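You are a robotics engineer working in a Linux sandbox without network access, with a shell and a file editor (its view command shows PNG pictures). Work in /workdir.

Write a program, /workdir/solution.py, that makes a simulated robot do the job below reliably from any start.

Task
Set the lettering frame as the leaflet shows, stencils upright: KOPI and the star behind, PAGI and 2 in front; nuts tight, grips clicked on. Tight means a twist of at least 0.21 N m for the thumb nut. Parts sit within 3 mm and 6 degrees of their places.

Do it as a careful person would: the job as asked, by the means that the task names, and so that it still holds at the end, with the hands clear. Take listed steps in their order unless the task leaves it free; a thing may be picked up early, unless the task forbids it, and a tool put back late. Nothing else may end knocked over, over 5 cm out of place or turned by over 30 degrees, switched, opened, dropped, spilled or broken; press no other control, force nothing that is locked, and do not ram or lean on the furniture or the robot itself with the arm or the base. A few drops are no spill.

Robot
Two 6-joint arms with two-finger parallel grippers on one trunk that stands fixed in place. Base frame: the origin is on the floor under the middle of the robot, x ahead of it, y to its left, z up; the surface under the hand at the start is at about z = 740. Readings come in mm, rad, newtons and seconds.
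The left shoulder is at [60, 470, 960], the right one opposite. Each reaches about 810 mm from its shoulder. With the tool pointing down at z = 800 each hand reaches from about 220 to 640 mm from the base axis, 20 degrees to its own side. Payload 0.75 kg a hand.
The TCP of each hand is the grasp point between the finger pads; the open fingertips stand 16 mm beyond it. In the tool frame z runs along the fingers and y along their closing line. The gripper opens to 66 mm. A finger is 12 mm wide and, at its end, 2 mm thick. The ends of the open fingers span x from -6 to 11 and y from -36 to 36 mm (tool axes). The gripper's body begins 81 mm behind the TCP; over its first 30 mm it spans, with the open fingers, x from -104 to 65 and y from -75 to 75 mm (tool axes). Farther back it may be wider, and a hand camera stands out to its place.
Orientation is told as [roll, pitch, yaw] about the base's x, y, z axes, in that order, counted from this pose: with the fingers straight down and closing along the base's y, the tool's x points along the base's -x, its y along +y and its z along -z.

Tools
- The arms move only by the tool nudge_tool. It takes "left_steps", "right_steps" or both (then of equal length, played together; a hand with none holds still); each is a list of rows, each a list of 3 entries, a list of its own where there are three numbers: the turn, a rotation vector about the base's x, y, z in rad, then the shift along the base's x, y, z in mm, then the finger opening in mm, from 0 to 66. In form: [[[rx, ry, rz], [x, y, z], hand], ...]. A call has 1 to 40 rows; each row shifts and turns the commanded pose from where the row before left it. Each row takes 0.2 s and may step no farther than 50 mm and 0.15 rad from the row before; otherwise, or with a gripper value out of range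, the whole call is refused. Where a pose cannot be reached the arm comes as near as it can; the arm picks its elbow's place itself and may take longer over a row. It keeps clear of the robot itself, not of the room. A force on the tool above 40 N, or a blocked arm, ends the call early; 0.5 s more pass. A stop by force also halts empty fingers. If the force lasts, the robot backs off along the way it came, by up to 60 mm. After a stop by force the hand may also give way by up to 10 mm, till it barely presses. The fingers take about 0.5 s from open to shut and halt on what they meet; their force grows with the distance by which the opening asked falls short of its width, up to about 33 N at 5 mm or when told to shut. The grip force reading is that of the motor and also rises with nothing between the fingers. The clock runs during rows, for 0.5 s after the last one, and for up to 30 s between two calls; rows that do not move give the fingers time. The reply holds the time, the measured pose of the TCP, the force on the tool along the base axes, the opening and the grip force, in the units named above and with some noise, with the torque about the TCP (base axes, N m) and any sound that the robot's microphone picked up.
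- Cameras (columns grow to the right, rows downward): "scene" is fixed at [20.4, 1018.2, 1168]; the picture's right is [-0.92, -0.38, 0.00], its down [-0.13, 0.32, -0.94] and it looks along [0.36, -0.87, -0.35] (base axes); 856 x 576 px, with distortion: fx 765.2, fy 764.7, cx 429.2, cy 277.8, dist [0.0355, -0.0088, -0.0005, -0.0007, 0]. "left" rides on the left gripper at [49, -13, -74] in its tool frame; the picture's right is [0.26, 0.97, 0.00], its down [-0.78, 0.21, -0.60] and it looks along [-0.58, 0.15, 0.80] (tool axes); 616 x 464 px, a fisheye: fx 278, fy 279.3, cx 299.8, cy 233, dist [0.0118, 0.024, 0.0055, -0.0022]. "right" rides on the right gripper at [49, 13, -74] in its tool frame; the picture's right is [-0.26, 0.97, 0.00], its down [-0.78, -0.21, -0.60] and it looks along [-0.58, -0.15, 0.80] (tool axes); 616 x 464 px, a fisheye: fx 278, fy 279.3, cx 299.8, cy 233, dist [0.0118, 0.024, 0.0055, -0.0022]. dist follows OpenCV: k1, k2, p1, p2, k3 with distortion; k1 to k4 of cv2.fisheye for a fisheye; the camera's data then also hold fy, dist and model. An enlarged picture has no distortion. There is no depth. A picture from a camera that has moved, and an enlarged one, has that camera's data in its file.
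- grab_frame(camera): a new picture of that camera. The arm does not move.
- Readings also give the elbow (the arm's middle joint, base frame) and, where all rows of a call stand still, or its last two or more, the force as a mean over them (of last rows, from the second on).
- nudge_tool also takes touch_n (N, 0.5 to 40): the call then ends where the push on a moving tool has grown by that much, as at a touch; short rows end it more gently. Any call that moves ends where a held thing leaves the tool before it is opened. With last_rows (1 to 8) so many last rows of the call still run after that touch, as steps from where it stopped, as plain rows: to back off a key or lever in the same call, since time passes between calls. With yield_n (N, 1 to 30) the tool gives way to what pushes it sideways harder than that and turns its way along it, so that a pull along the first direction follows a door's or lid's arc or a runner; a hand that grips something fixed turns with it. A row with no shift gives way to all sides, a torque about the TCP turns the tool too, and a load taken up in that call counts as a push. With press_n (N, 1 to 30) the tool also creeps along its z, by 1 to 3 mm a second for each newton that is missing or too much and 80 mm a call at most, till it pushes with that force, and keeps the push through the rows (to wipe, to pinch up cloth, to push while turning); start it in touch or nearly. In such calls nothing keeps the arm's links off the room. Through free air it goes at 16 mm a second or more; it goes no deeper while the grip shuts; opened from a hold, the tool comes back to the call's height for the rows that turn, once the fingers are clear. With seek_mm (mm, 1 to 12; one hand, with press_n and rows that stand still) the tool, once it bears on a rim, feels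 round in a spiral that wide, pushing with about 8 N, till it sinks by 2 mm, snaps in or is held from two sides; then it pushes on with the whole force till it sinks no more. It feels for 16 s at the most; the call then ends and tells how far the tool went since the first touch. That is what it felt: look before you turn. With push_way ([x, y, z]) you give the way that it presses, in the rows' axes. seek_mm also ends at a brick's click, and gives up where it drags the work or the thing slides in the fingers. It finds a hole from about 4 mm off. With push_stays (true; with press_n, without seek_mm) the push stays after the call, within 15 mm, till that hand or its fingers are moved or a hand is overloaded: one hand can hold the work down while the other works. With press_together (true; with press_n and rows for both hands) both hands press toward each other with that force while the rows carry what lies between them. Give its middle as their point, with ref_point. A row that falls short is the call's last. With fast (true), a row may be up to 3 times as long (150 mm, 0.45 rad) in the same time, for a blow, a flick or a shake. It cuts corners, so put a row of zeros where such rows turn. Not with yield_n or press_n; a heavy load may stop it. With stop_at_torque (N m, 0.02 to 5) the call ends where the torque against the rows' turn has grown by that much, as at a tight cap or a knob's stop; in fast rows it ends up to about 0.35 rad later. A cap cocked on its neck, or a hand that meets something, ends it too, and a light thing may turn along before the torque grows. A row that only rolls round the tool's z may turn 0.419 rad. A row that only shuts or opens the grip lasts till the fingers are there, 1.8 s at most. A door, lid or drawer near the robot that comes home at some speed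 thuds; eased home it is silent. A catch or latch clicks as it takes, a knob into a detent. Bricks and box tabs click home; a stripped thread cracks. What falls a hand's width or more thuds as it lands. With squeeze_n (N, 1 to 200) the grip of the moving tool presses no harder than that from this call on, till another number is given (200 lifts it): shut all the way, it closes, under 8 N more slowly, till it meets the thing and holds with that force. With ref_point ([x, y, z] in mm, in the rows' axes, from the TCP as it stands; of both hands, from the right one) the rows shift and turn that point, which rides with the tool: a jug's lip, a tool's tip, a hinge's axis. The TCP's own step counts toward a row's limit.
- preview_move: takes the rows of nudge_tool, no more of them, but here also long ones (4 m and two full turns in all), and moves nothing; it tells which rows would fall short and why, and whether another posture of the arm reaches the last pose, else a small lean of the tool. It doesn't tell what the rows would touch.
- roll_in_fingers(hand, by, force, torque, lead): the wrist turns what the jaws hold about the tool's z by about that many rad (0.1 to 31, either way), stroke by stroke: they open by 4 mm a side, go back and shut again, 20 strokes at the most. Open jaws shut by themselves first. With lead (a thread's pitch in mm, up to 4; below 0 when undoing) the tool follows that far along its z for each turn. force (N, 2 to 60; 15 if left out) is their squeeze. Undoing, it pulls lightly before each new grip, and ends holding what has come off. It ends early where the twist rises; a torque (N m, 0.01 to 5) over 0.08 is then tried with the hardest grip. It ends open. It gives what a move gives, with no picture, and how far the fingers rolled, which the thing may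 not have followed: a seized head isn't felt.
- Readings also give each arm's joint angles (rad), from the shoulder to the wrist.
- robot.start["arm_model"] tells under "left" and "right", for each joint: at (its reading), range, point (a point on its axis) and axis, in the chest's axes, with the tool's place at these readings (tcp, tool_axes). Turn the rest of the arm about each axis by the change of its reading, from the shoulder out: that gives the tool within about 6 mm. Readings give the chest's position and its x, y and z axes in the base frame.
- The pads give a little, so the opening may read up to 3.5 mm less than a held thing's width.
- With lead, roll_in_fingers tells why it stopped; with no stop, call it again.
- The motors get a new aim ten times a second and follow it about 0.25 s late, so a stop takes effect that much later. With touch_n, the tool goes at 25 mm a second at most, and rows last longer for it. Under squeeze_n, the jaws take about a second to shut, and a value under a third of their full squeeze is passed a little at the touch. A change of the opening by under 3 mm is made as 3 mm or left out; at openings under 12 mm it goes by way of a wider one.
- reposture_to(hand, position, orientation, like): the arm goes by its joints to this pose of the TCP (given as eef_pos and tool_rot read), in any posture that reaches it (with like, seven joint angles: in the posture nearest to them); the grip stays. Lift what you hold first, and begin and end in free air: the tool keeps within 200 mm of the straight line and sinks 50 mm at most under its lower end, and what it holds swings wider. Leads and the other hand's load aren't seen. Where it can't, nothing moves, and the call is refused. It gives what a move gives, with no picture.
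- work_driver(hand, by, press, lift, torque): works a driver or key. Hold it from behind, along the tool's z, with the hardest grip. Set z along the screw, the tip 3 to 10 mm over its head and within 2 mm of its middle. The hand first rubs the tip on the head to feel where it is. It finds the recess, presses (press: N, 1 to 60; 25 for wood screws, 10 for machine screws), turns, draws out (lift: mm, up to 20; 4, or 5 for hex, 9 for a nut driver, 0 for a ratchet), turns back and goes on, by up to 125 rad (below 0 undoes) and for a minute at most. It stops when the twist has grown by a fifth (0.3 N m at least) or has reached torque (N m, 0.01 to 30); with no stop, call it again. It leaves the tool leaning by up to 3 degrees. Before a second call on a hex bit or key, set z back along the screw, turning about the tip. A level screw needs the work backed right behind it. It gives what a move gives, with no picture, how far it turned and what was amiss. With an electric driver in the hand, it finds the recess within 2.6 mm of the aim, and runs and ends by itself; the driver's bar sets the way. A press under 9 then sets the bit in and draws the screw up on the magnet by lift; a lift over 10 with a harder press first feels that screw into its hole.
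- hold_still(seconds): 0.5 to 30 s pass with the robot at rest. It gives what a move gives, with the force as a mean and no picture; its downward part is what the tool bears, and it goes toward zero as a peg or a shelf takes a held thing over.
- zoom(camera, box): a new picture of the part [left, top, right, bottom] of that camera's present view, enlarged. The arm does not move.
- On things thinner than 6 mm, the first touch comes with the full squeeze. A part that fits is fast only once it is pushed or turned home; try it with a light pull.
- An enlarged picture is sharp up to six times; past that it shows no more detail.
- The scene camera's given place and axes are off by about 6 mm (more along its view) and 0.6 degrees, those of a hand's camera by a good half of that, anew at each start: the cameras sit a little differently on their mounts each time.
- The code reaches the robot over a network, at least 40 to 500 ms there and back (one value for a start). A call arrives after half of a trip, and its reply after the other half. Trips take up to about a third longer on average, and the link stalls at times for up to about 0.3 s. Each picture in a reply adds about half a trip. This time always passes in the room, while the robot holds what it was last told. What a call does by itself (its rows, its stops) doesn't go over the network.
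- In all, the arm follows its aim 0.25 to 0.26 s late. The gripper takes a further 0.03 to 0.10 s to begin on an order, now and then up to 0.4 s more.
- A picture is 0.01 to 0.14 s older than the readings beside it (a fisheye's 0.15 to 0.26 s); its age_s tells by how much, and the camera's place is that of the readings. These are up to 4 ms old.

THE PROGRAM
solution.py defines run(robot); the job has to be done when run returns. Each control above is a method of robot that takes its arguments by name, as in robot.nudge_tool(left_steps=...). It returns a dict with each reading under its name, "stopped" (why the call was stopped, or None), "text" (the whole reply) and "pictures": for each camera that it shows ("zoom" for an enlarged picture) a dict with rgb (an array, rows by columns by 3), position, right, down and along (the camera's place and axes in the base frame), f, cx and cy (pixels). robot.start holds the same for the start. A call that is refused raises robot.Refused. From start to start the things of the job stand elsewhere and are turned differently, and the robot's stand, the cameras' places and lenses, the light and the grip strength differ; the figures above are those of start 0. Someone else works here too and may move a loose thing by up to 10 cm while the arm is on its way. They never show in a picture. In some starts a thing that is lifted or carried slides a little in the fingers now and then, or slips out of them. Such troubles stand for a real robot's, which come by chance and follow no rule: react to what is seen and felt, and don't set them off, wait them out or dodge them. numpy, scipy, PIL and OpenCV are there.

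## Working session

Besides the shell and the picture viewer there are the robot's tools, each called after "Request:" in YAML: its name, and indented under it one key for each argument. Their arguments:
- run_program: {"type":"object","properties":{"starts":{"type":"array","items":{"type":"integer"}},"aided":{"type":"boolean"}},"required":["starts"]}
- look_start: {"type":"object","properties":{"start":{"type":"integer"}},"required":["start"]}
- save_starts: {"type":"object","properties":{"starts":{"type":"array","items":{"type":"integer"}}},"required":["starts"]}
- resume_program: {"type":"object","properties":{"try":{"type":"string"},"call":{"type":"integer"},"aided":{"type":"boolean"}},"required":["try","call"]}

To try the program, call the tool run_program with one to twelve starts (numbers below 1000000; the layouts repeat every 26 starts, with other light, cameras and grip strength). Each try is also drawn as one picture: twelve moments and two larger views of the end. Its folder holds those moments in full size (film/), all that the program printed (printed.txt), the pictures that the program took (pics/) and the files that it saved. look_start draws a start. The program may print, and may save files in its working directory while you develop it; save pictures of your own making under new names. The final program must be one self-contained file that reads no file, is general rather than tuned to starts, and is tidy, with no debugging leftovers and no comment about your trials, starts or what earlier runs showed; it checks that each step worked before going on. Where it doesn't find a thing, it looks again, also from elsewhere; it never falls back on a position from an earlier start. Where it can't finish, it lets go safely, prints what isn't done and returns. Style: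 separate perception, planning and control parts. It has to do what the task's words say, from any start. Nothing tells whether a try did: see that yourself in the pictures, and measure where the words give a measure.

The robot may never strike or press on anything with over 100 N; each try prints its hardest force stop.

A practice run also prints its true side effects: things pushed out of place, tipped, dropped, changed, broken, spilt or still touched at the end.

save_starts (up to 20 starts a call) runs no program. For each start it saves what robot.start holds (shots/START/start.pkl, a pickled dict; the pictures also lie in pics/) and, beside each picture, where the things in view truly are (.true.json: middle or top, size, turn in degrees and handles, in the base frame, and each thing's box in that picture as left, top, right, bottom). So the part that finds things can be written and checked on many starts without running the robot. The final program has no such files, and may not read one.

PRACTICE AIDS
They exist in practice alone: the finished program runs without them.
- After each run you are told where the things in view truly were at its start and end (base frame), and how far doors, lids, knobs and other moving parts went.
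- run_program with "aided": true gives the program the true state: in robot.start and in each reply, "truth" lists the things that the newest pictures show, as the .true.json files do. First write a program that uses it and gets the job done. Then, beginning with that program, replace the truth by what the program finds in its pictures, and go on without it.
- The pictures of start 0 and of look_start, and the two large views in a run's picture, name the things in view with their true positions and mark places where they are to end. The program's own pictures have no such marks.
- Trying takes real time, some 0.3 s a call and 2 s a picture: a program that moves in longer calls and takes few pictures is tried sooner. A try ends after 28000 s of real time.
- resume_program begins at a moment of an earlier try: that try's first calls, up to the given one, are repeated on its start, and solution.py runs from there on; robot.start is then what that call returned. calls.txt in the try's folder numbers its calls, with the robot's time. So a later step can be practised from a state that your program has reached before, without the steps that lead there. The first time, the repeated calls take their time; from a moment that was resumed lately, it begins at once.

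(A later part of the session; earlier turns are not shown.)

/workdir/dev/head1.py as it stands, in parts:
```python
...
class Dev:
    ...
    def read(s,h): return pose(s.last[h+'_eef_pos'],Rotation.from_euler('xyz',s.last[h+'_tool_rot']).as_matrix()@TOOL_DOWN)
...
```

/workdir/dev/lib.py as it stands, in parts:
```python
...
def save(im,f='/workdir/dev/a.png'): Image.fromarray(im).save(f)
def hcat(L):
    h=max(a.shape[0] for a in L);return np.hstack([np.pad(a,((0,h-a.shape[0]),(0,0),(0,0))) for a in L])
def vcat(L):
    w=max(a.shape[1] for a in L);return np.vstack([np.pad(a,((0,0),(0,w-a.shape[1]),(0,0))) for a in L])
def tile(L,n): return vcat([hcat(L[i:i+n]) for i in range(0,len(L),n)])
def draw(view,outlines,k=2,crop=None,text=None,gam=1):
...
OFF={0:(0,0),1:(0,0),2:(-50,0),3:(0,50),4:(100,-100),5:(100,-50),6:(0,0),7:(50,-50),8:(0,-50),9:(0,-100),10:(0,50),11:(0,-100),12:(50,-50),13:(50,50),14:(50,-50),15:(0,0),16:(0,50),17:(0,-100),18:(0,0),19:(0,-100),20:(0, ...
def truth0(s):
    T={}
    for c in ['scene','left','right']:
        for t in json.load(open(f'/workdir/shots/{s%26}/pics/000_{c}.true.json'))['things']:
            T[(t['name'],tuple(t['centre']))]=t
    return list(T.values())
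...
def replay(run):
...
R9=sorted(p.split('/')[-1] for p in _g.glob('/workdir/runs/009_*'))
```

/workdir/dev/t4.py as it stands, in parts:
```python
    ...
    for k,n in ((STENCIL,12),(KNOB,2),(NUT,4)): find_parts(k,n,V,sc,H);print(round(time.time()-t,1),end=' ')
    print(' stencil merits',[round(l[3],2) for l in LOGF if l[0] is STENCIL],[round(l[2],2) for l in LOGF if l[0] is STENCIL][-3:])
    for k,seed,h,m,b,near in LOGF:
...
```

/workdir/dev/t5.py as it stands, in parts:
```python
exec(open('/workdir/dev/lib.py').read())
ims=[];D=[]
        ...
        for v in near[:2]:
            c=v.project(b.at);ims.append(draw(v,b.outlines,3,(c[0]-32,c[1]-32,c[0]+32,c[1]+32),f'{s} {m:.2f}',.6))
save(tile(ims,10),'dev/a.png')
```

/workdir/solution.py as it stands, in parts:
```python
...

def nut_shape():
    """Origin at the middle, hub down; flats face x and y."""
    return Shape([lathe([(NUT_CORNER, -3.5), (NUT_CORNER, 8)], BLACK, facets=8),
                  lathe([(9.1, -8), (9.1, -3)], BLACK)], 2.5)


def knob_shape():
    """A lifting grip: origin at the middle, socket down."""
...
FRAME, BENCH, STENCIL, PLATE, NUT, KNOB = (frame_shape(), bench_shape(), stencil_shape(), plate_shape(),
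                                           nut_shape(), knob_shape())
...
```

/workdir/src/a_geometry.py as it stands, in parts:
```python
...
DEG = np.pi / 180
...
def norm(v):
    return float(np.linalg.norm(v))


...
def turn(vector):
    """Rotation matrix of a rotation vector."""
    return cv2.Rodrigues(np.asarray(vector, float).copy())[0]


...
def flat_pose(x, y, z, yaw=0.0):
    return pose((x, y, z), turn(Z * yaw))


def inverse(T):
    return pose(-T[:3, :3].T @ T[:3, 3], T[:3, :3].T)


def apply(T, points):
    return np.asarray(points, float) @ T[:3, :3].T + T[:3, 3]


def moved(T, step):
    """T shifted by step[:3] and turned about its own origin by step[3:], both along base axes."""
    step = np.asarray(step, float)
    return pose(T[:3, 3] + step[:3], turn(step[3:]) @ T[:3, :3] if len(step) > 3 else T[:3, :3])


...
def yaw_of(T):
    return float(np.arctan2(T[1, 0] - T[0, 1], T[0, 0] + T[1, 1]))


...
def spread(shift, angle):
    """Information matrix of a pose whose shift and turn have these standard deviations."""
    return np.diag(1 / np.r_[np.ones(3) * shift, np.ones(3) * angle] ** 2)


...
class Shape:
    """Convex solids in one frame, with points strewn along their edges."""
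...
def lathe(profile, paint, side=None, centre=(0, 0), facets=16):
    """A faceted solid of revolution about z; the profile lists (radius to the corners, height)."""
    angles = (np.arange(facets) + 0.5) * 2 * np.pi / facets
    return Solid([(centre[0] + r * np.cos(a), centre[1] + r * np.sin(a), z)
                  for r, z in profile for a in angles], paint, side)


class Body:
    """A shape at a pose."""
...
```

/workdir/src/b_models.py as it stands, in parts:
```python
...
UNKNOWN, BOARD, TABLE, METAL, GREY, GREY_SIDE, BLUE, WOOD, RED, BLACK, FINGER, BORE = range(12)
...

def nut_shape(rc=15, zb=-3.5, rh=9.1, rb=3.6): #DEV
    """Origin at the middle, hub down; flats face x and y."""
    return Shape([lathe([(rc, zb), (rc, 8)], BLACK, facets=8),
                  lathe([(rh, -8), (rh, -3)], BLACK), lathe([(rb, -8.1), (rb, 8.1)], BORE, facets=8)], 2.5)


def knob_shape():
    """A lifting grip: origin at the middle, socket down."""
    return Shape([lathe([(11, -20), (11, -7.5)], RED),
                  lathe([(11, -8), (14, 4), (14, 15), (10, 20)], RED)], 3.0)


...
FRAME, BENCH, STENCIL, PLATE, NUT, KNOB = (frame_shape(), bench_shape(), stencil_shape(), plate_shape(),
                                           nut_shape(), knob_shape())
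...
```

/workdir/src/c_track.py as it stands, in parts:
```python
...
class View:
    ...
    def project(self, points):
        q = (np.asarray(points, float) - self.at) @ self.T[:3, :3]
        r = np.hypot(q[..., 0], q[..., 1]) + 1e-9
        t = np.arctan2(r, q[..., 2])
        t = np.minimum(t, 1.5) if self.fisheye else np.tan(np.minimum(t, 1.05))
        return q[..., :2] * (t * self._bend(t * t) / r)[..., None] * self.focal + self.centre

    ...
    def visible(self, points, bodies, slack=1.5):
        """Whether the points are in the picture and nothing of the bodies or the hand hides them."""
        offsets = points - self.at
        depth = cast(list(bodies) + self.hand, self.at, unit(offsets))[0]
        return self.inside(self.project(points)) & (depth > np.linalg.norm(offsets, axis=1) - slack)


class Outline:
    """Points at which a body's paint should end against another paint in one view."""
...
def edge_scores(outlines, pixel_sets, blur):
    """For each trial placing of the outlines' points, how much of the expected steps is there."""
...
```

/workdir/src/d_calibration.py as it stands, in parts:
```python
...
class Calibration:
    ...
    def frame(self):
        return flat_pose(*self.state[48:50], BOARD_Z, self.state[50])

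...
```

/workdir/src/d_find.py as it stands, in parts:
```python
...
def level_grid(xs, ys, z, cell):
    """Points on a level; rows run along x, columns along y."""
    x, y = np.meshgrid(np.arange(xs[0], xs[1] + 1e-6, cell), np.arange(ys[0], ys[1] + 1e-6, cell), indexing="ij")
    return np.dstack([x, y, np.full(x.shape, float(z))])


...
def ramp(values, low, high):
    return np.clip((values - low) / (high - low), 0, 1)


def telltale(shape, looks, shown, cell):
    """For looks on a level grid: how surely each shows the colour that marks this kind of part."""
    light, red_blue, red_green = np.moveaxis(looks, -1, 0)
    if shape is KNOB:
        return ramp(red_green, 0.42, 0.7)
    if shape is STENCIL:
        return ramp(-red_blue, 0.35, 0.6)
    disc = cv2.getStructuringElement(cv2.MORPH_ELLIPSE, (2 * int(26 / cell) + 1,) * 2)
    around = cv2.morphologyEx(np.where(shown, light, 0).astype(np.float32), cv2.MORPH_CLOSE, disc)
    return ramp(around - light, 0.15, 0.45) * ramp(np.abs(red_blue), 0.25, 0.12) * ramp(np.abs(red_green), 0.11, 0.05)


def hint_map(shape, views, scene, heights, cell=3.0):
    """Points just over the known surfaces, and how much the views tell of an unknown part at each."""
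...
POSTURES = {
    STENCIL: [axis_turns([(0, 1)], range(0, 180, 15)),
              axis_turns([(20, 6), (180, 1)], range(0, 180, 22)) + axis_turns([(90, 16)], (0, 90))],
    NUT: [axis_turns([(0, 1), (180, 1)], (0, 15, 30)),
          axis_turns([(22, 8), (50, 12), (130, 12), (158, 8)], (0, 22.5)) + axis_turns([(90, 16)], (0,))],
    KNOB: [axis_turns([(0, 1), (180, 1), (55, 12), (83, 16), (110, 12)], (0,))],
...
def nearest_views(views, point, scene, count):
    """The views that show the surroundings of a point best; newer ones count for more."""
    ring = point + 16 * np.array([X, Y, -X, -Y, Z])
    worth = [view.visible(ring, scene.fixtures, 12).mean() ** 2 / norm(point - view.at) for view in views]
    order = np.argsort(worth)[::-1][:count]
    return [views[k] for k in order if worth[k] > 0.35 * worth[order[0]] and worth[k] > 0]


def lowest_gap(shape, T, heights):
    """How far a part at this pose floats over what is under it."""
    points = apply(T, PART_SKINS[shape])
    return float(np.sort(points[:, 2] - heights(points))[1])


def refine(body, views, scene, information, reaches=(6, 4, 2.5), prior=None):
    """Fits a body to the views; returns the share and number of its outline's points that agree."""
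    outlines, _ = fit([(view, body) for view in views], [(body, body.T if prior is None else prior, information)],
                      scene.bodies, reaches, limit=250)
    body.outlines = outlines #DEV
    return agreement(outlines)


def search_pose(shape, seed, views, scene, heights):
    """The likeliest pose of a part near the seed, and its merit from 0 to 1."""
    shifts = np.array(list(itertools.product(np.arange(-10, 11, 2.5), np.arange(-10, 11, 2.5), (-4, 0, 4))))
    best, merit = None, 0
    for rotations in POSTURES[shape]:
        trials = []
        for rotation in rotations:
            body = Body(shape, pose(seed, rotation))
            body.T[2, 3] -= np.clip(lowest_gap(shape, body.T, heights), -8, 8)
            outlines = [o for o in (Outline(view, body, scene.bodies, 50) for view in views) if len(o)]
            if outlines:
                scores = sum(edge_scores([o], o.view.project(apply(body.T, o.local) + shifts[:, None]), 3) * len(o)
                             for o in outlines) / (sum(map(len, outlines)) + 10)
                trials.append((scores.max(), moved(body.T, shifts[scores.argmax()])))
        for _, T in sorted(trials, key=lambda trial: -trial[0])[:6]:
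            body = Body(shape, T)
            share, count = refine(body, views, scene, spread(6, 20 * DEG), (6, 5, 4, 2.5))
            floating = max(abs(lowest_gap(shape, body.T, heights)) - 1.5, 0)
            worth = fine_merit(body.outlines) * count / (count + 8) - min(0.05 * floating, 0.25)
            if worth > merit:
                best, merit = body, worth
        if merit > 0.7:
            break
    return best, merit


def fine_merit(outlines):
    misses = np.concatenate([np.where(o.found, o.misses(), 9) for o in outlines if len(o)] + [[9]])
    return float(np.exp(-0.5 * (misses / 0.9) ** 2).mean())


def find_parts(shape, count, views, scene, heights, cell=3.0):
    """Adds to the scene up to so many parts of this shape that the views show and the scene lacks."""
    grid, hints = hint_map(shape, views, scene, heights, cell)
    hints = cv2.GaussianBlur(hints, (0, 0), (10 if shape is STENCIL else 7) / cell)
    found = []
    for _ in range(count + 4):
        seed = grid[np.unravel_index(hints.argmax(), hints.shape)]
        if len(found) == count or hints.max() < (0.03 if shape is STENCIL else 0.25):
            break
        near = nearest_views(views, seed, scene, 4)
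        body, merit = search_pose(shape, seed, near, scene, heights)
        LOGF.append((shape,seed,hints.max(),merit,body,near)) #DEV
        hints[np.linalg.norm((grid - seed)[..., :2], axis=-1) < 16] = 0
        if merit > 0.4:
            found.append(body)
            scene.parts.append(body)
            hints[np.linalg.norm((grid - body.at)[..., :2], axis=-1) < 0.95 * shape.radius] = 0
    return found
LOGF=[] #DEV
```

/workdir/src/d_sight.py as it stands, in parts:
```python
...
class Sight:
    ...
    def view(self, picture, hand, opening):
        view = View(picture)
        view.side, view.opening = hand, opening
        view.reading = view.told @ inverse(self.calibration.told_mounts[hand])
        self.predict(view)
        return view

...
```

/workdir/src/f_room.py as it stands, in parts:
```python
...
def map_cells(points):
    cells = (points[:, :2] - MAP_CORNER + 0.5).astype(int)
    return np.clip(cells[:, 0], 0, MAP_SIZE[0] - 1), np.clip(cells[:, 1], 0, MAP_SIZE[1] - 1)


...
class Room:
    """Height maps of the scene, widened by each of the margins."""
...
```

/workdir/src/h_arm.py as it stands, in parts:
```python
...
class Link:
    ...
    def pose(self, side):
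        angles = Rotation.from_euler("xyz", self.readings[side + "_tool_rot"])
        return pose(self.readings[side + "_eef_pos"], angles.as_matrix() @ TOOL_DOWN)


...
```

View /workdir/dev/a.png

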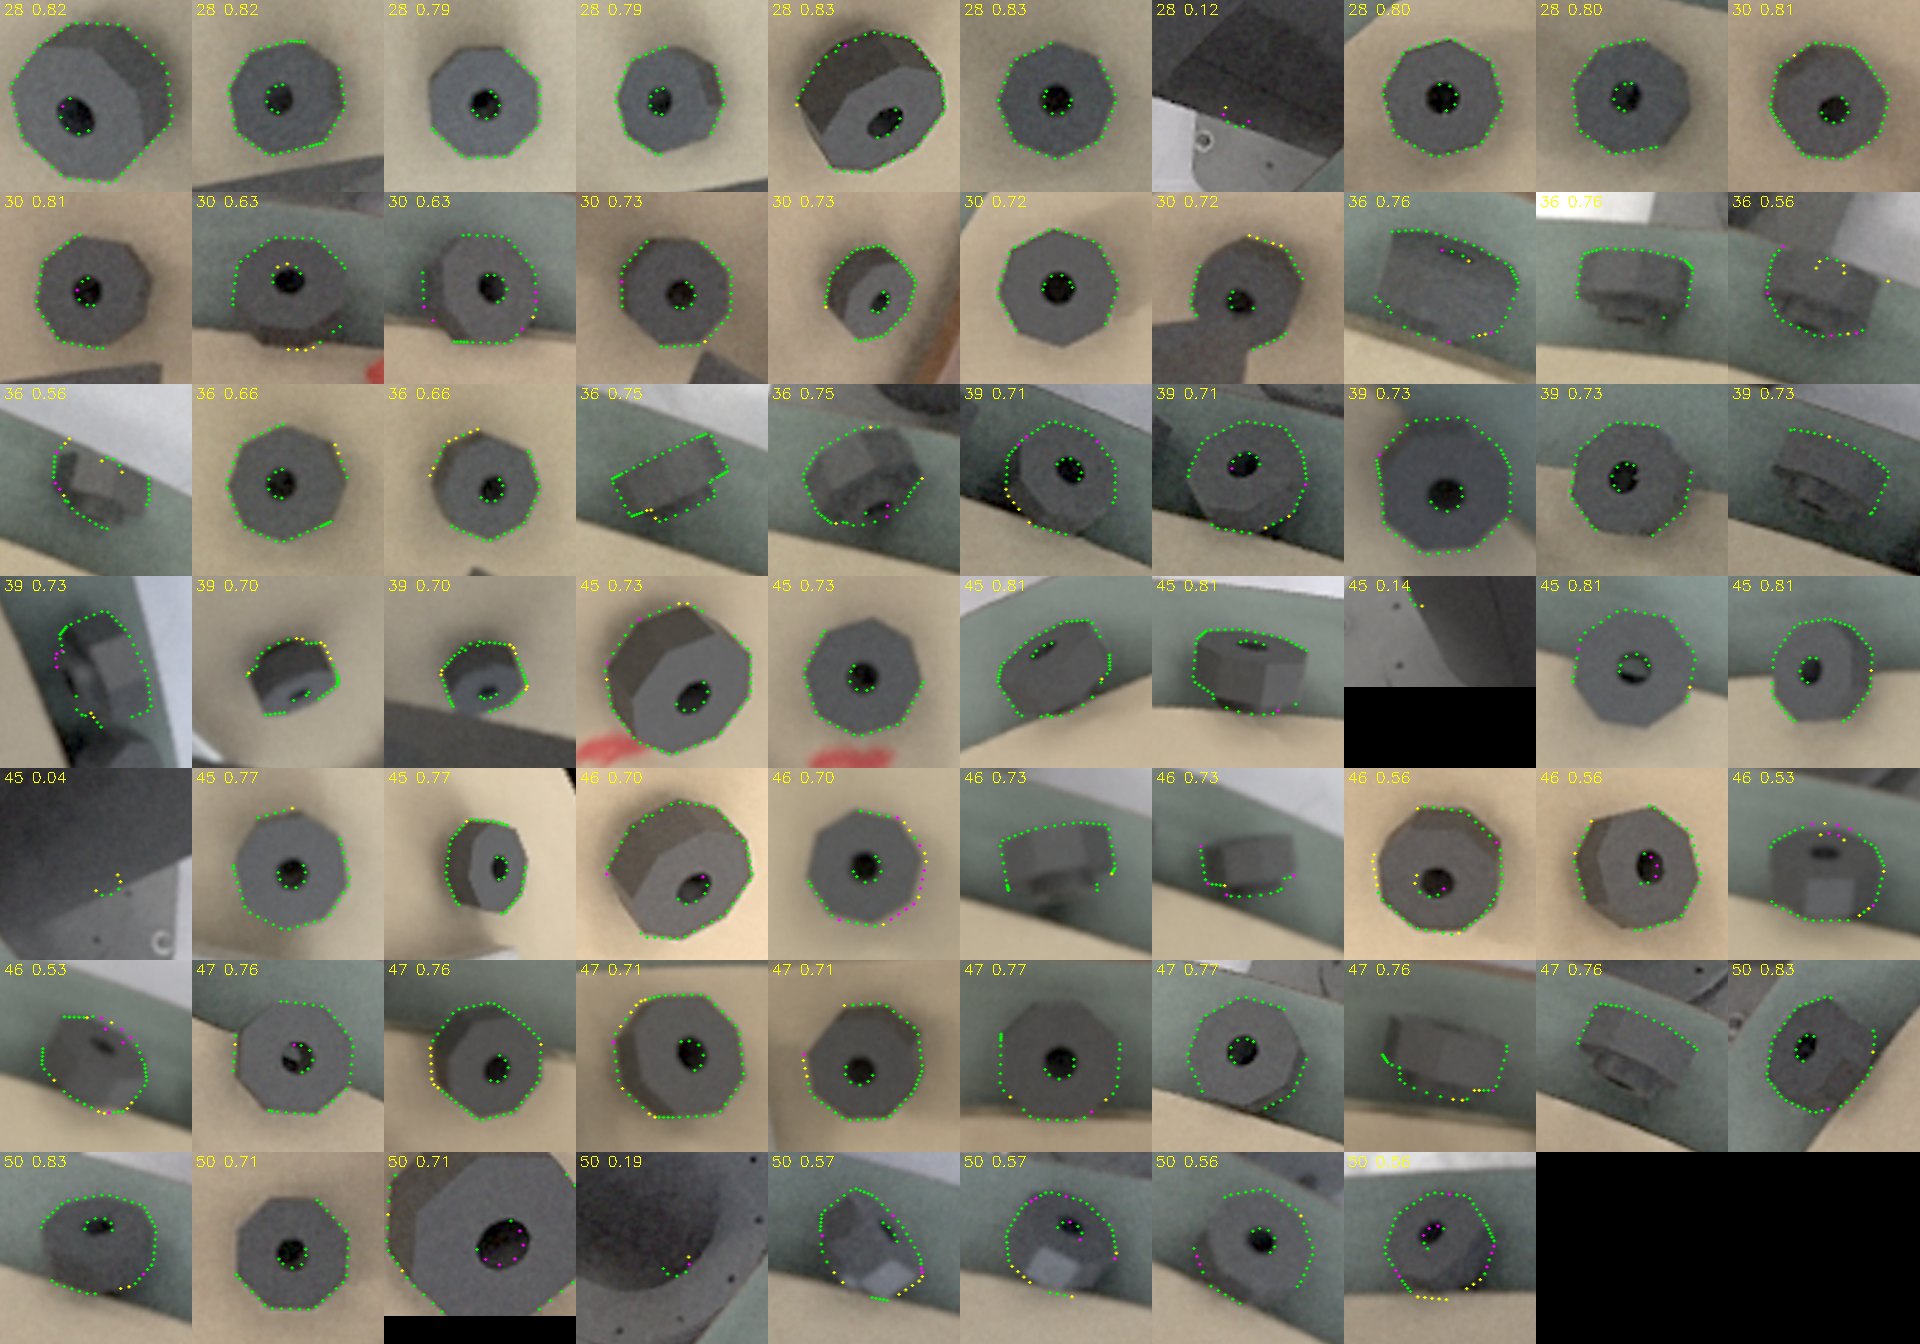

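```bash
cd /workdir && cat > dev/t6.py <<'E'
exec(open('/workdir/dev/lib.py').read())
D=[]
for run in R9:
    cal,sc,si,V=replay(run);room=Room(sc);s=int(run.split('start')[1]);ox,oy=OFF[s%26]
    F=flat_pose(501+ox,160+oy,752)@inverse(sc.frame.T)
    for x in truth0(s):
        if 'nut' in x['name'] and x['tilt'] in (0,90):
            c=apply(inverse(F),x['centre'])
            R=turn(Z*(x['yaw']*DEG-yaw_of(F)))
            near=nearest_views(V,c,sc,4)
            best=None
            for sp in (0,15,30):
                for sg in ((1,-1) if x['tilt'] else (1,)):
                    b=Body(NUT,pose(c,R@turn(X*sg*x['tilt']*DEG)@turn(Z*(sp*DEG if not x['tilt'] else 0))))
                    refine(b,near,sc,np.diag(1/np.array([3,3,.3,.01,.01,.4])**2));m=fine_merit(b.outlines)
                    if best is None or m>best[0]: best=m,b
            D.append((best[1].T,near,sc,x,best[0]))
print([(d[3]['tilt'],round(d[4],2)) for d in D])
def ev(**k):
    sh=nut_shape(**k);ms=[]
    for T,near,sc,x,m in D:
        b=Body(sh,T.copy());refine(b,near,sc,np.diag(1/np.array([3,3,.3,.01,.01,.4])**2),(3,2.5));ms.append(fine_merit(b.outlines))
    return np.mean(ms).round(3)
for rc in (14.6,14.8,15,15.2): print('rc',rc,ev(rc=rc))
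for zb in (-2,-3,-4,-5): print('zb',zb,ev(zb=zb))
for rh in (8,9,10): print('rh',rh,ev(rh=rh))
for rb in (3.3,3.6,3.9,4.2): print('rb',rb,ev(rb=rb))
E
python3 dev/t6.py
```

```text
[(0, 0.83), (0, 0.79), (0, 0.83), (0, 0.79), (0, 0.73), (0, 0.78), (0, 0.7), (90, 0.65), (0, 0.76), (90, 0.77), (90, 0.77), (0, 0.69), (90, 0.73), (0, 0.71), (0, 0.8), (0, 0.84), (0, 0.74), (0, 0.67), (90, 0.76), (0, 0.57), (0, 0.69), (0, 0.73), (90, 0.8), (0, 0.73), (0, 0.75)]
rc 14.6 0.797
rc 14.8 0.786
rc 15 0.747
rc 15.2 0.697
zb -2 0.795
zb -3 0.776
zb -4 0.718
zb -5 0.661
rh 8 0.747
rh 9 0.748
rh 10 0.734
rb 3.3 0.731
rb 3.6 0.747
rb 3.9 0.76
rb 4.2 0.76
```

```bash
cd /workdir && cat >> dev/t6.py <<'E'
print()
for rc in (14.5,14.65,14.8,15):
  print(rc,[ev(rc=rc,zb=zb,rb=4.0) for zb in (-1,-1.5,-2,-2.5,-3)])
E
sed -i '/^for r[chb] in\|^for zb in/{/14.5/!d}' dev/t6.py; python3 dev/t6.py | tail -4
```

```text
14.5 [np.float64(0.751), np.float64(0.77), np.float64(0.791), np.float64(0.804), np.float64(0.815)]
14.65 [np.float64(0.773), np.float64(0.792), np.float64(0.81), np.float64(0.821), np.float64(0.822)]
14.8 [np.float64(0.788), np.float64(0.805), np.float64(0.82), np.float64(0.828), np.float64(0.821)]
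15 [np.float64(0.785), np.float64(0.801), np.float64(0.809), np.float64(0.806), np.float64(0.789)]
```

```bash
cd /workdir && python3 - <<'E'
s=open('src/b_models.py').read()
a=s.index("def nut_shape");b=s.index("def knob_shape")
s=s[:a]+'''def nut_shape():
    """Origin at the middle, hub down; flats face x and y."""
    return Shape([lathe([(14.85, -2.6), (14.85, 8)], BLACK, facets=8), lathe([(9, -8), (9, -2)], BLACK),
                  lathe([(4, -8.1), (4, 8.1)], BORE, facets=8)], 2.5)


'''+s[b:]
open('src/b_models.py','w').write(s)
s=open('src/d_find.py').read()
a=s.index("def search_pose");b=s.index("def fine_merit")
s=s[:a]+'''def search_pose(shape, seed, views, scene, heights):
    """The likeliest pose of a part near the seed, and its merit from 0 to 1."""
    steps = np.linspace(-1, 1, 15 if shape is STENCIL else 9) * (21 if shape is STENCIL else 10)
    best, merit = None, 0
    for group, rotations in enumerate(POSTURES[shape]):
        shifts = np.array(list(itertools.product(steps, steps, (-4, 0, 4) if group else (0,))))
        trials = []
        for rotation in rotations:
            body = Body(shape, pose(seed, rotation))
            body.T[2, 3] -= np.clip(lowest_gap(shape, body.T, heights), -8, 8)
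            outlines = [o for o in (Outline(view, body, scene.bodies, 50) for view in views) if len(o)]
            if outlines:
                scores = sum(edge_scores([o], o.view.project(apply(body.T, o.local) + shifts[:, None]), 3) * len(o)
                             for o in outlines) / (sum(map(len, outlines)) + 10)
                trials.append((scores.max(), moved(body.T, shifts[scores.argmax()])))
        for _, T in sorted(trials, key=lambda trial: -trial[0])[:12 if group or shape is KNOB else 4]:
            body = Body(shape, T)
            share, count = refine(body, views, scene, spread(6, 20 * DEG), (6, 5, 4, 2.5))
            floating = max(abs(lowest_gap(shape, body.T, heights)) - 1.5, 0)
            worth = fine_merit(body.outlines) * count / (count + 8) - min(0.05 * floating, 0.25)
            if worth > merit:
                best, merit = body, worth
            if merit > 0.8:
                break
        if merit > 0.72:
            break
    return best, merit


'''+s[b:]
s=s.replace('''        return ramp(-red_blue, 0.35, 0.6)
    disc = cv2.getStructuringElement(cv2.MORPH_ELLIPSE, (2 * int(26 / cell) + 1,) * 2)
    around = cv2.morphologyEx(np.where(shown, light, 0).astype(np.float32), cv2.MORPH_CLOSE, disc)
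''','''        return closed(ramp(-red_blue, 0.35, 0.6), 11 / cell)
    around = closed(np.where(shown, light, 0), 26 / cell)
''')
s=s.replace('''def telltale(''','''def closed(image, radius):
    """The image with its dark spots up to this radius filled in."""
    disc = cv2.getStructuringElement(cv2.MORPH_ELLIPSE, (2 * int(radius) + 1,) * 2)
    return cv2.morphologyEx(image.astype(np.float32), cv2.MORPH_CLOSE, disc)


def telltale(''')
s=s.replace("if merit > 0.4:","if merit > 0.55:")
open('src/d_find.py','w').write(s)
E
(python3 dev/t4.py 0 1 2 3 > /tmp/o1 &  python3 dev/t4.py 4 5 6 7 > /tmp/o2; wait); cat /tmp/o1 /tmp/o2 | grep -v "grip 0.[6-9]. 0.[789]"
```

```text
009_start28
3.9 5.9 7.9  stencil merits [0.88, 0.84, 0.86, 0.86, 0.86, 0.78, 0.87, 0.83, 0.81, 0.79, 0.81, 0.83] [np.float64(0.24), np.float64(0.22), np.float64(0.2)]
   nut 0.83 0.9 4 [321.  195.9 760.7] [ 0.  -0.1  0.7] tilt 1 0 axis 69 5.0 gap 0.5
   nut 0.8 0.85 3 [312.1 318.9 760.9] [ 0.1 -0.1  0.9] tilt 1 0 axis 54 1.0 gap 0.8
   nut 0.76 0.88 4 [301.9  98.9 760.7] [-0.1 -0.1  0.7] tilt 1 0 axis 46 -73.0 gap 0.5
   nut 0.74 0.12 1 [195.4  12.2 762.3] [-88.6 -28.8   2.3] tilt 131 0 axis 148 135.0 gap -0.3
   nut 0.69 0.85 4 [283.8  40.9 760.8] [-0.2 -0.1  0.8] tilt 2 0 axis 9 135.0 gap 0.5
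009_start30
3.7 6.9 9.1  stencil merits [0.81, 0.88, 0.85, 0.82, 0.84, 0.83, 0.83, 0.81, 0.78, 0.81, 0.79, 0.79] [np.float64(0.18), np.float64(0.16), np.float64(0.14)]
   grip 0.66 0.6 3 [425.5 200.6 764.9] [-51.5  50.6  -0.1] tilt 82 83 axis 29 -2.0 gap -0.5
   nut 0.82 0.88 4 [439.   99.8 760.4] [-0.  -0.2  0.4] tilt 2 0 axis 54 -29.0 gap 0.1
   nut 0.8 0.74 4 [395.  159.2 750.6] [-0.   0.2 -0.4] tilt 26 23 axis -174 111.0 gap -0.5
   nut 0.72 0.82 3 [458.1 252.5 760.3] [0.1 0.5 0.3] tilt 2 0 axis -73 -100.0 gap 0.1
   nut 0.69 0.81 4 [436.1 -53.4 760.7] [ 0.1 -0.4  0.7] tilt 3 0 axis 100 84.0 gap 0.2
009_start36
20.2 21.8 26.7  stencil merits [0.86, 0.83, 0.84, 0.8, 0.76, 0.37, 0.78, 0.8, 0.78, 0.8, 0.19, 0.35, 0.77, 0.41, 0.43, 0.5] [np.float64(0.11), np.float64(0.1), np.float64(0.09)]
  st 0.3700916910353089 [ 13.8  -5.2 -17. ] 93.92725858894433
  st 0.18616565770684312 [ 12.8  -4.  -13.3] 90.85896538660457
  st 0.34546740201136883 [  8.3  -3.  -12.1] 2.5661724774739962
   nut 0.78 0.77 3 [289.1  67.8 754.2] [ 0.1 -0.2  0.2] tilt 88 90 axis -177 93.0 gap 0.2
   nut 0.77 0.6 4 [278.6 304.  751.8] [-3.4 -1.  -2.2] tilt 33 90 axis 170 -89.0 gap 0.4
   nut 0.76 0.75 4 [359.1 263.6 760.2] [ 0.1 -0.4  0.2] tilt 4 0 axis 93 107.0 gap -0.4
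   nut 0.72 0.76 4 [288.3 233.5 754.3] [ 0.3 -0.5  0.3] tilt 91 90 axis -137 -47.0 gap 0.5
009_start39
7.9 9.5 12.3  stencil merits [0.8, 0.78, 0.8, 0.81, 0.74, 0.79, 0.8, 0.79, 0.8, 0.22, 0.42, 0.76, 0.25, 0.41, 0.33, 0.31] [np.float64(0.08), np.float64(0.08), np.float64(0.08)]
  st 0.7414562913486479 [ 1.1 -0.7 -1.3] 0.8623457187591025
  st 0.21754118767988423 [5.3 6.8 5.4] 0.1672317302412071
  st 0.420275922714845 [10.6  0.1  1.3] 1.7747197252917204
  st 0.2548415597308832 [ 1.6 -0.6 -0.8] 15.851490070410026
  st 0.4149382581746066 [-11.    0.1   1.1] 0.7770022524630184
  st 0.3294309933368089 [  7.4  -0.3 -12.9] 119.17735681194746
  st 0.30513797672648313 [  7.8   0.2 -13. ] 117.673177582067
   nut 0.82 0.73 4 [342.6 232.4 750.7] [-0.4 -0.6  0.7] tilt 20 21 axis 178 -103.0 gap 0.4
   nut 0.8 0.79 3 [357.9  70.6 760.6] [-0.1 -0.4  0.6] tilt 3 0 axis 83 -64.0 gap 0.1
   nut 0.76 0.74 3 [339.1 189.  753.5] [ 0.1  0.  -0.5] tilt 91 90 axis 173 83.0 gap -0.4
   nut 0.67 0.75 4 [420.9 270.  760.4] [-0.1 -1.   0.4] tilt 3 0 axis 69 -118.0 gap -0.1
009_start45
13.8 16.0 19.7  stencil merits [0.85, 0.85, 0.73, 0.71, 0.86, 0.7, 0.79, 0.83, 0.8, 0.8, 0.81, 0.76] [np.float64(0.16), np.float64(0.15), np.float64(0.1)]
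   nut 0.82 0.85 4 [369.   14.4 760.7] [ 0.  -0.6  0.7] tilt 0 0 axis 140 84.0 gap 0.6
   nut 0.78 0.8 2 [ 296.6 -100.7  753.1] [0.6 0.3 0.1] tilt 57 57 axis -174 -136.0 gap 0.1
   nut 0.77 0.16 1 [232.  -50.2 756. ] [-64.   50.8   3. ] tilt 131 57 axis 93 -136.0 gap -0.5
   nut 0.76 0.82 3 [306.9 180.1 759.8] [-0.1  0.1 -0.2] tilt 2 0 axis -107 162.0 gap -0.5
   nut 0.68 0.04 1 [235.5  25.1 755.5] [-133.5   10.1   -4.5] tilt 53 0 axis 58 84.0 gap 2.8
   nut 0.66 0.84 2 [382.2 195.5 760.4] [ 0.2 -0.5  0.4] tilt 2 0 axis 66 93.0 gap 0.1
009_start46
6.1 7.9 15.0  stencil merits [0.86, 0.82, 0.81, 0.81, 0.81, 0.81, 0.83, 0.79, 0.78, 0.27, 0.78, 0.8, 0.76] [np.float64(0.15), np.float64(0.14), np.float64(0.12)]
  st 0.27442247009050524 [ 7.6  0.4 -4.8] 2.4074237551376396
   nut 0.82 0.81 4 [345.1 149.3 760.2] [0.1 0.3 0.2] tilt 1 0 axis 82 107.0 gap 0.0
   nut 0.81 0.68 4 [339.1  31.5 760.1] [0.1 0.5 0.1] tilt 0 0 axis -93 170.0 gap -0.0
   nut 0.8 0.78 4 [290.9 319.8 752.5] [ 0.9 -0.2 -1.5] tilt 90 90 axis -153 -63.0 gap -1.3
   nut 0.72 0.76 4 [297.3 265.7 753.4] [ 0.3 -0.3  0.4] tilt 50 50 axis 180 -175.0 gap 0.3
009_start47
20.3 22.5 24.5  stencil merits [0.84, 0.84, 0.84, 0.82, 0.8, 0.8, 0.83, 0.78, 0.8, 0.78, 0.22, 0.33, 0.47, 0.84, 0.29, 0.35] [np.float64(0.08), np.float64(0.08), np.float64(0.07)]
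  st 0.2247507983926066 [12.2 -1.  -6. ] 23.882945755071603
  st 0.33217575544598515 [ 5.8  6.2 -0.4] 1.428017979911159
  st 0.2865537669653111 [ 5.9  6.2 -0.1] 2.645173509134685
   nut 0.82 0.81 3 [330.  -35.4 760.4] [ 0.  -0.4  0.4] tilt 3 0 axis 102 156.0 gap -0.1
   nut 0.81 0.79 4 [306.7 151.6 760.5] [-0.3 -0.4  0.5] tilt 4 0 axis 99 -2.0 gap 0.0
   nut 0.8 0.8 3 [290.9  39.5 749.7] [-0.1  0.5  1.7] tilt 4 0 axis -176 69.0 gap 1.2
   nut 0.72 0.74 3 [289.  103.9 755. ] [-0.  -0.1  1. ] tilt 91 90 axis 176 -94.0 gap 1.0
009_start50
3.0 5.0 9.9  stencil merits [0.82, 0.88, 0.88, 0.85, 0.83, 0.87, 0.8, 0.84, 0.76, 0.81, 0.79, 0.78] [np.float64(0.17), np.float64(0.17), np.float64(0.11)]
   grip 0.9 0.81 4 [420.1  57.2 766.6] [ 0.1 -0.8  1.6] tilt 84 83 axis 145 -34.0 gap 1.0
   grip 0.89 0.69 4 [401.1 176.4 765.8] [-18.9 118.4   0.8] tilt 82 83 axis -172 -34.0 gap 0.2
   nut 0.82 0.83 3 [344.7 -37.2 751.9] [ 0.7 -0.2  0.9] tilt 36 38 axis -178 27.0 gap -1.2
   nut 0.76 0.81 4 [416.   -5.9 760.6] [0.  0.1 0.6] tilt 2 0 axis -58 17.0 gap 0.3
   nut 0.74 0.25 1 [302.9  -7.4 747.5] [-41.1  29.6  -3.5] tilt 176 38 axis 55 27.0 gap -1.4
   nut 0.67 0.62 4 [342.5 278.8 752.1] [-1.5 -0.2 -0.9] tilt 56 58 axis 141 39.0 gap -1.1
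   nut 0.62 0.57 2 [341.8  82.8 750.6] [-0.2 -0.2  0.6] tilt 19 20 axis 165 146.0 gap 0.1
```

```bash
cd /workdir && cat > dev/t7.py <<'E'
exec(open('/workdir/dev/lib.py').read())
ims=[];tops=[]
for run in [R9[2],R9[3]]:
    cal,sc,si,V=replay(run);room=Room(sc);s=int(run.split('start')[1])
    H=lambda P: np.minimum(room.heights[map_cells(P)],765)
    g,h=hint_map(STENCIL,V,sc,H);tops.append(cv2.resize(np.dstack([(h*255).clip(0,255).astype(np.uint8)]*3)[::-1,::-1],None,fx=3,fy=3))
    LOGF.clear();find_parts(STENCIL,12,V,sc,H)
    for k,seed,hh,m,b,near in [l for l in LOGF if l[3]<.6][:3]:
        for v in near[:4]:
            c=v.project(seed);im=draw(v,b.outlines,2,(c[0]-55,c[1]-55,c[0]+55,c[1]+55),f'{s} {m:.2f}',.7);cv2.circle(im,(110,110),3,(255,0,0),-1);ims.append(im)
save(vcat([hcat(tops),tile(ims,8)]))
E
python3 dev/t7.py
```

```text
(no output)
```

View /workdir/dev/a.png

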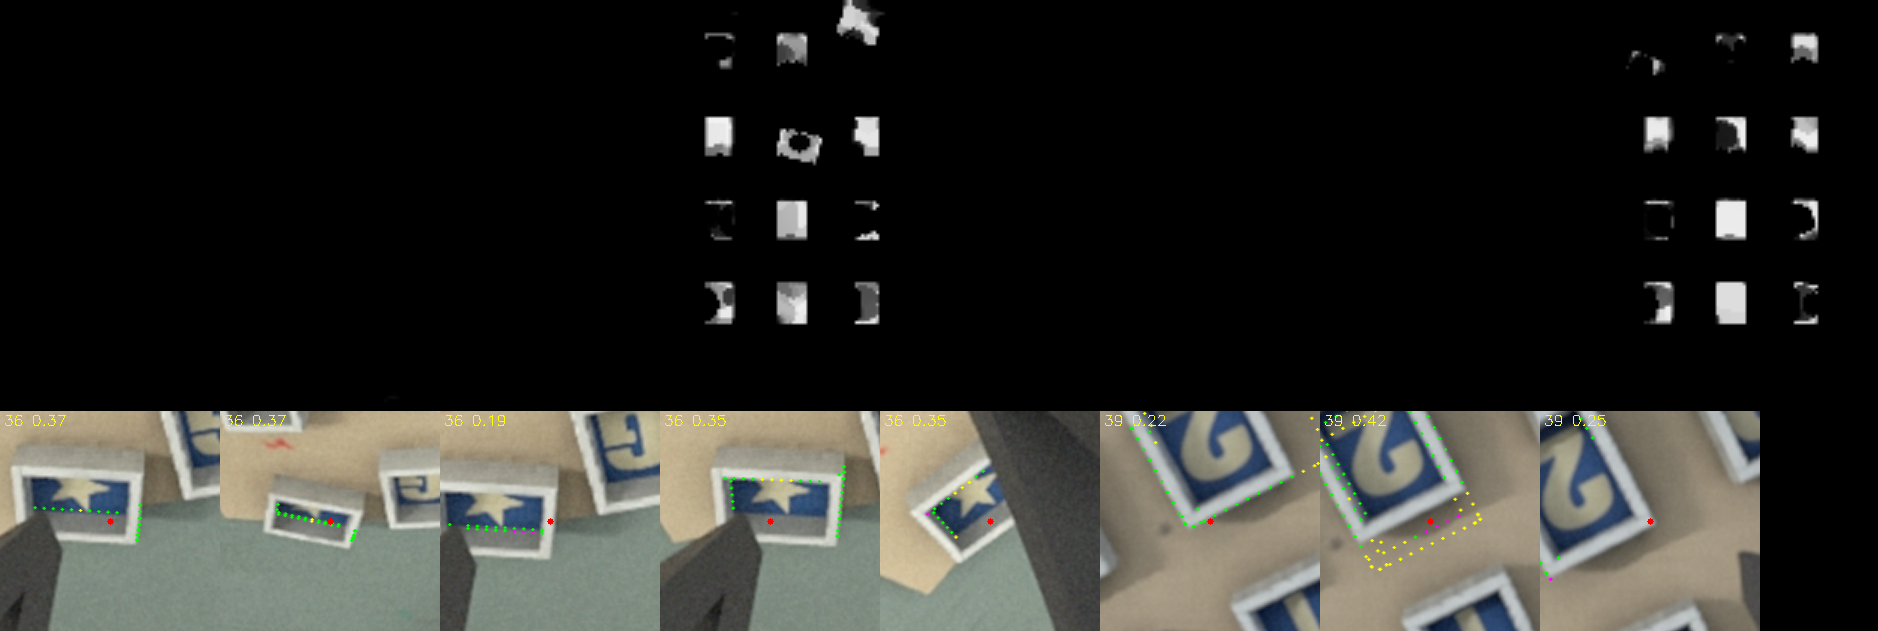

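```bash
cd /workdir && python3 - <<'E'
s=open('src/d_find.py').read()
a=s.index("def search_pose");b=s.index("            outlines = [o for o in (Outline(view, body, scene.bodies, 50)")
s=s[:a]+'''def search_pose(shape, seed, views, scene, heights):
    """The likeliest pose of a part near the seed, and its merit from 0 to 1."""
    steps = np.linspace(-1, 1, 15 if shape is STENCIL else 9) * (21 if shape is STENCIL else 10)
    shifts = level_grid(steps[[0, -1]], steps[[0, -1]], 0, steps[1] - steps[0]).reshape(-1, 3)
    levels = np.unique(np.quantile(heights(seed + 1.4 * shifts), (0.25, 0.75), method="nearest").round())
    best, merit = None, 0
    for group, rotations in enumerate(POSTURES[shape]):
        trials = []
        for rotation, level in itertools.product(rotations, levels):
            body = Body(shape, pose((*seed[:2], level - (shape.corners @ rotation[2]).min()), rotation))
'''+s[b:]
s=s.replace("hints = cv2.GaussianBlur(hints, (0, 0), (10 if shape is STENCIL else 7) / cell)","hints = cv2.GaussianBlur(np.sqrt(hints) if shape is STENCIL else hints, (0, 0), (14 if shape is STENCIL else 7) / cell)")
s=s.replace('''    ring = point + 16 * np.array([X, Y, -X, -Y, Z])
    worth = [view.visible(ring, scene.fixtures, 12).mean() ** 2 / norm(point - view.at) for view in views]''','''    ring = point + 16 * np.array([X, Y, -X, -Y, Z, 2 * X, 2 * Y, -2 * X, -2 * Y])
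    worth = [view.visible(ring, scene.fixtures, 12).mean() ** 2 / norm(point - view.at) for view in views]''')
s=s.replace("worth[k] > 0.35 * worth[order[0]]","worth[k] > 0.25 * worth[order[0]]")
open('src/d_find.py','w').write(s)
E
sed -i 's/,\[round(l\[2\],2) for l in LOGF if l\[0\] is STENCIL\]\[-3:\])/)/' dev/t4.py
(python3 dev/t4.py 0 1 2 3 > /tmp/o1 &  python3 dev/t4.py 4 5 6 7 > /tmp/o2; wait); cat /tmp/o1 /tmp/o2 | grep -v "\(grip\|nut\) 0.[6-9]* 0.[789]"
```

```text
009_start28
3.2 4.7 6.2  stencil merits [0.88, 0.84, 0.86, 0.86, 0.86, 0.78, 0.87, 0.81, 0.83, 0.81, 0.83, 0.79]
   nut 0.83 0.89 4 [321.  195.8 760.6] [ 0.  -0.2  0.6] tilt 1 0 axis 58 5.0 gap 0.4
   nut 0.74 0.16 1 [194.1  12.2 752.8] [-89.9 -28.8  -7.2] tilt 51 0 axis -58 135.0 gap 0.3
009_start30
3.5 5.9 7.6  stencil merits [0.88, 0.81, 0.87, 0.83, 0.84, 0.81, 0.83, 0.83, 0.78, 0.78, 0.79, 0.81]
   grip 0.84 0.78 3 [ 395.4 -124.8  760.2] [ -81.6 -274.8   -4.8] tilt 112 83 axis -162 -2.0 gap 1.6
   grip 0.66 0.6 3 [425.5 200.6 764.9] [-51.5  50.6  -0.1] tilt 82 83 axis 29 -2.0 gap -0.5
   nut 0.82 0.88 4 [439.   99.8 760.4] [-0.  -0.2  0.4] tilt 2 0 axis 54 -29.0 gap 0.1
   nut 0.72 0.82 3 [458.1 252.5 760.3] [0.1 0.5 0.3] tilt 2 0 axis -73 -100.0 gap 0.1
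009_start36
20.2 22.4 27.7  stencil merits [0.79, 0.83, 0.84, 0.86, 0.19, 0.8, 0.05, 0.78, 0.78, 0.8, 0.81, 0.5, 0.36, 0.22, 0.32, 0.23]
  st 0.05488045286600973 [ 9.8 -3.2 -5.2] 18.603372947537892
  st 0.5011252895322215 [ 6.4  3.3 -0. ] 0.7206933035502974
  st 0.35725473260030405 [ 0.5 -1.7 -2.4] 6.6806540702732615
  st 0.3215734985564347 [11.3 -0.7 19.6] 94.34442130067787
  st 0.23269455773062467 [17. -1. 19.] 92.55018242288212
   grip 0.84 0.81 3 [309.9 394.  765.6] [-0.1 -0.   0.6] tilt 81 83 axis 93 -87.0 gap -0.3
   nut 0.77 0.69 4 [281.5 304.1 754.7] [-0.5 -0.9  0.7] tilt 94 90 axis 177 -89.0 gap -0.5
   nut 0.72 0.76 4 [288.3 233.5 754.3] [ 0.3 -0.5  0.3] tilt 91 90 axis -137 -47.0 gap 0.5
009_start39
11.2 13.8 16.7  stencil merits [0.8, 0.78, 0.8, 0.81, 0.74, 0.79, 0.8, 0.79, 0.42, 0.35, 0.19, 0.35, 0.8, 0.38, 0.44, 0.77]
  st 0.7434870992711679 [ 1.  -0.7 -1.3] 0.8425003652195134
  st 0.420275922714845 [10.6  0.1  1.3] 1.7747197252917204
  st 0.35257996489456167 [13.7  7.4 18. ] 90.83391092139675
  st 0.3527518374058901 [14.1  5.9 21.9] 81.12690025593233
  st 0.3848577908466322 [-11.   -0.    0.9] 1.9701557833316004
  st 0.4417417503722509 [-11.    0.3   1.8] 2.7587762450777866
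  st 0.7742307887967201 [ 1.2 -0.7 -0.6] 178.2031449311173
   grip 0.85 0.78 4 [378.5 414.9 766.5] [ 0.5 -0.1  1.5] tilt 88 83 axis -92 88.0 gap 0.7
   nut 0.82 0.73 4 [342.6 232.4 750.8] [-0.4 -0.6  0.8] tilt 20 21 axis 176 -103.0 gap 0.4
009_start45
25.6 27.4 30.4  stencil merits [0.85, 0.85, 0.81, 0.72, 0.71, 0.7, 0.79, 0.82, 0.8, 0.8, 0.8, 0.32, 0.26, 0.5, 0.21, 0.56]
  st 0.31850645170759834 [ 5.3 -0.3 -1.4] 9.92288262784948
  st 0.2575771180104608 [ 13.4   0.4 -12. ] 176.4428477453157
  st 0.5005450158951913 [-6.8 -0.3  0.8] 2.0422317719459104
  st 0.2079710769729138 [10.7 -0.4 -0.3] 0.7041037967376033
  st 0.5614445384195522 [2.7 0.2 2.9] 1.9681007596745363
   grip 0.84 0.85 2 [310.9 266.7 765.8] [-0.1  0.7  0.8] tilt 82 83 axis 92 -87.0 gap 0.3
   grip 0.82 0.81 4 [288.4  87.1 753.5] [ -22.6 -178.9  -11.5] tilt 82 83 axis -111 -87.0 gap -0.1
   nut 0.82 0.83 4 [368.9  14.5 760.7] [-0.1 -0.5  0.7] tilt 0 0 axis 70 84.0 gap 0.6
   nut 0.77 0.16 2 [232.  -50.2 756. ] [-64.   50.8   3. ] tilt 131 57 axis 93 -136.0 gap -0.5
   nut 0.68 0.13 1 [232.7  25.5 756.1] [-136.3   10.5   -3.9] tilt 131 0 axis -89 84.0 gap 0.5
009_start46
13.9 16.3 22.2  stencil merits [0.82, 0.81, 0.86, 0.81, 0.81, 0.81, 0.84, 0.79, 0.79, 0.8, 0.24, 0.26, 0.2, 0.2, 0.76, 0.19]
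  st 0.24397130313007448 [ 11.   -4.4 -12.1] 1.7049435622650706
  st 0.2647348279453128 [ 12.5  -2.1 -12.4] 175.32585516192313
  st 0.2036191888927262 [ 7.  -1.6 -0.6] 1.8226061414275456
  st 0.1973269422365429 [ 7.9  3.8 -0.3] 4.356514176479999
  st 0.18642598304118088 [ 6.3 -3.3  1.9] 24.114750606548803
   grip 0.85 0.72 2 [288.1  70.8 754.4] [  -4.9 -330.2   -3.6] tilt 87 110 axis 110 140.0 gap 0.9
   nut 0.82 0.82 4 [345.2 149.  760.5] [ 0.2 -0.   0.5] tilt 1 0 axis 82 107.0 gap 0.3
   nut 0.81 0.68 4 [339.1  31.5 760.1] [0.1 0.5 0.1] tilt 0 0 axis -93 170.0 gap -0.0
   nut 0.72 0.75 4 [297.3 265.7 753.5] [ 0.3 -0.3  0.5] tilt 50 50 axis -179 -175.0 gap 0.6
009_start47
18.0 19.6 22.0  stencil merits [0.84, 0.84, 0.82, 0.84, 0.8, 0.8, 0.78, 0.84, 0.8, 0.2, 0.31, 0.45, 0.33, 0.37, 0.79, 0.48]
  st 0.3143110021685992 [ 2.7  0.6 -0.2] 169.8560334642355
  st 0.45287703809508173 [  8.9  -4.1 -11.2] 9.075891117242179
  st 0.33217575544598515 [ 5.8  6.2 -0.4] 1.428017979911159
  st 0.37246618294007494 [10.5  0.  -0.2] 0.2503795160240421
   grip 0.91 0.74 4 [361.1  59.  766. ] [ 12.1 -54.    1. ] tilt 83 83 axis 22 178.0 gap 0.8
   nut 0.82 0.81 3 [330.  -35.4 760.4] [ 0.  -0.4  0.4] tilt 3 0 axis 102 156.0 gap -0.1
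   nut 0.81 0.79 4 [306.7 151.6 760.5] [-0.3 -0.4  0.5] tilt 4 0 axis 99 -2.0 gap 0.0
   nut 0.72 0.76 4 [288.9 103.9 755.1] [-0.1 -0.1  1.1] tilt 90 90 axis 176 -94.0 gap 1.2
009_start50
5.5 7.4 10.8  stencil merits [0.82, 0.88, 0.87, 0.85, 0.84, 0.84, 0.81, 0.87, 0.8, 0.79, 0.78, 0.56]
   grip 0.89 0.69 4 [401.1 176.4 765.8] [-18.9 118.4   0.8] tilt 82 83 axis -172 -34.0 gap 0.2
   nut 0.82 0.83 3 [344.7 -37.3 751.9] [ 0.7 -0.3  0.9] tilt 36 38 axis -178 27.0 gap -1.4
   nut 0.74 0.26 1 [294.6  -7.1 753.3] [-49.4  29.9   2.3] tilt 91 38 axis -24 27.0 gap -0.6
   nut 0.67 0.62 4 [342.6 278.7 752.3] [-1.4 -0.3 -0.7] tilt 56 58 axis 142 39.0 gap -0.8
   nut 0.62 0.57 2 [341.8  82.8 750.6] [-0.2 -0.2  0.6] tilt 19 20 axis 165 146.0 gap 0.1
```

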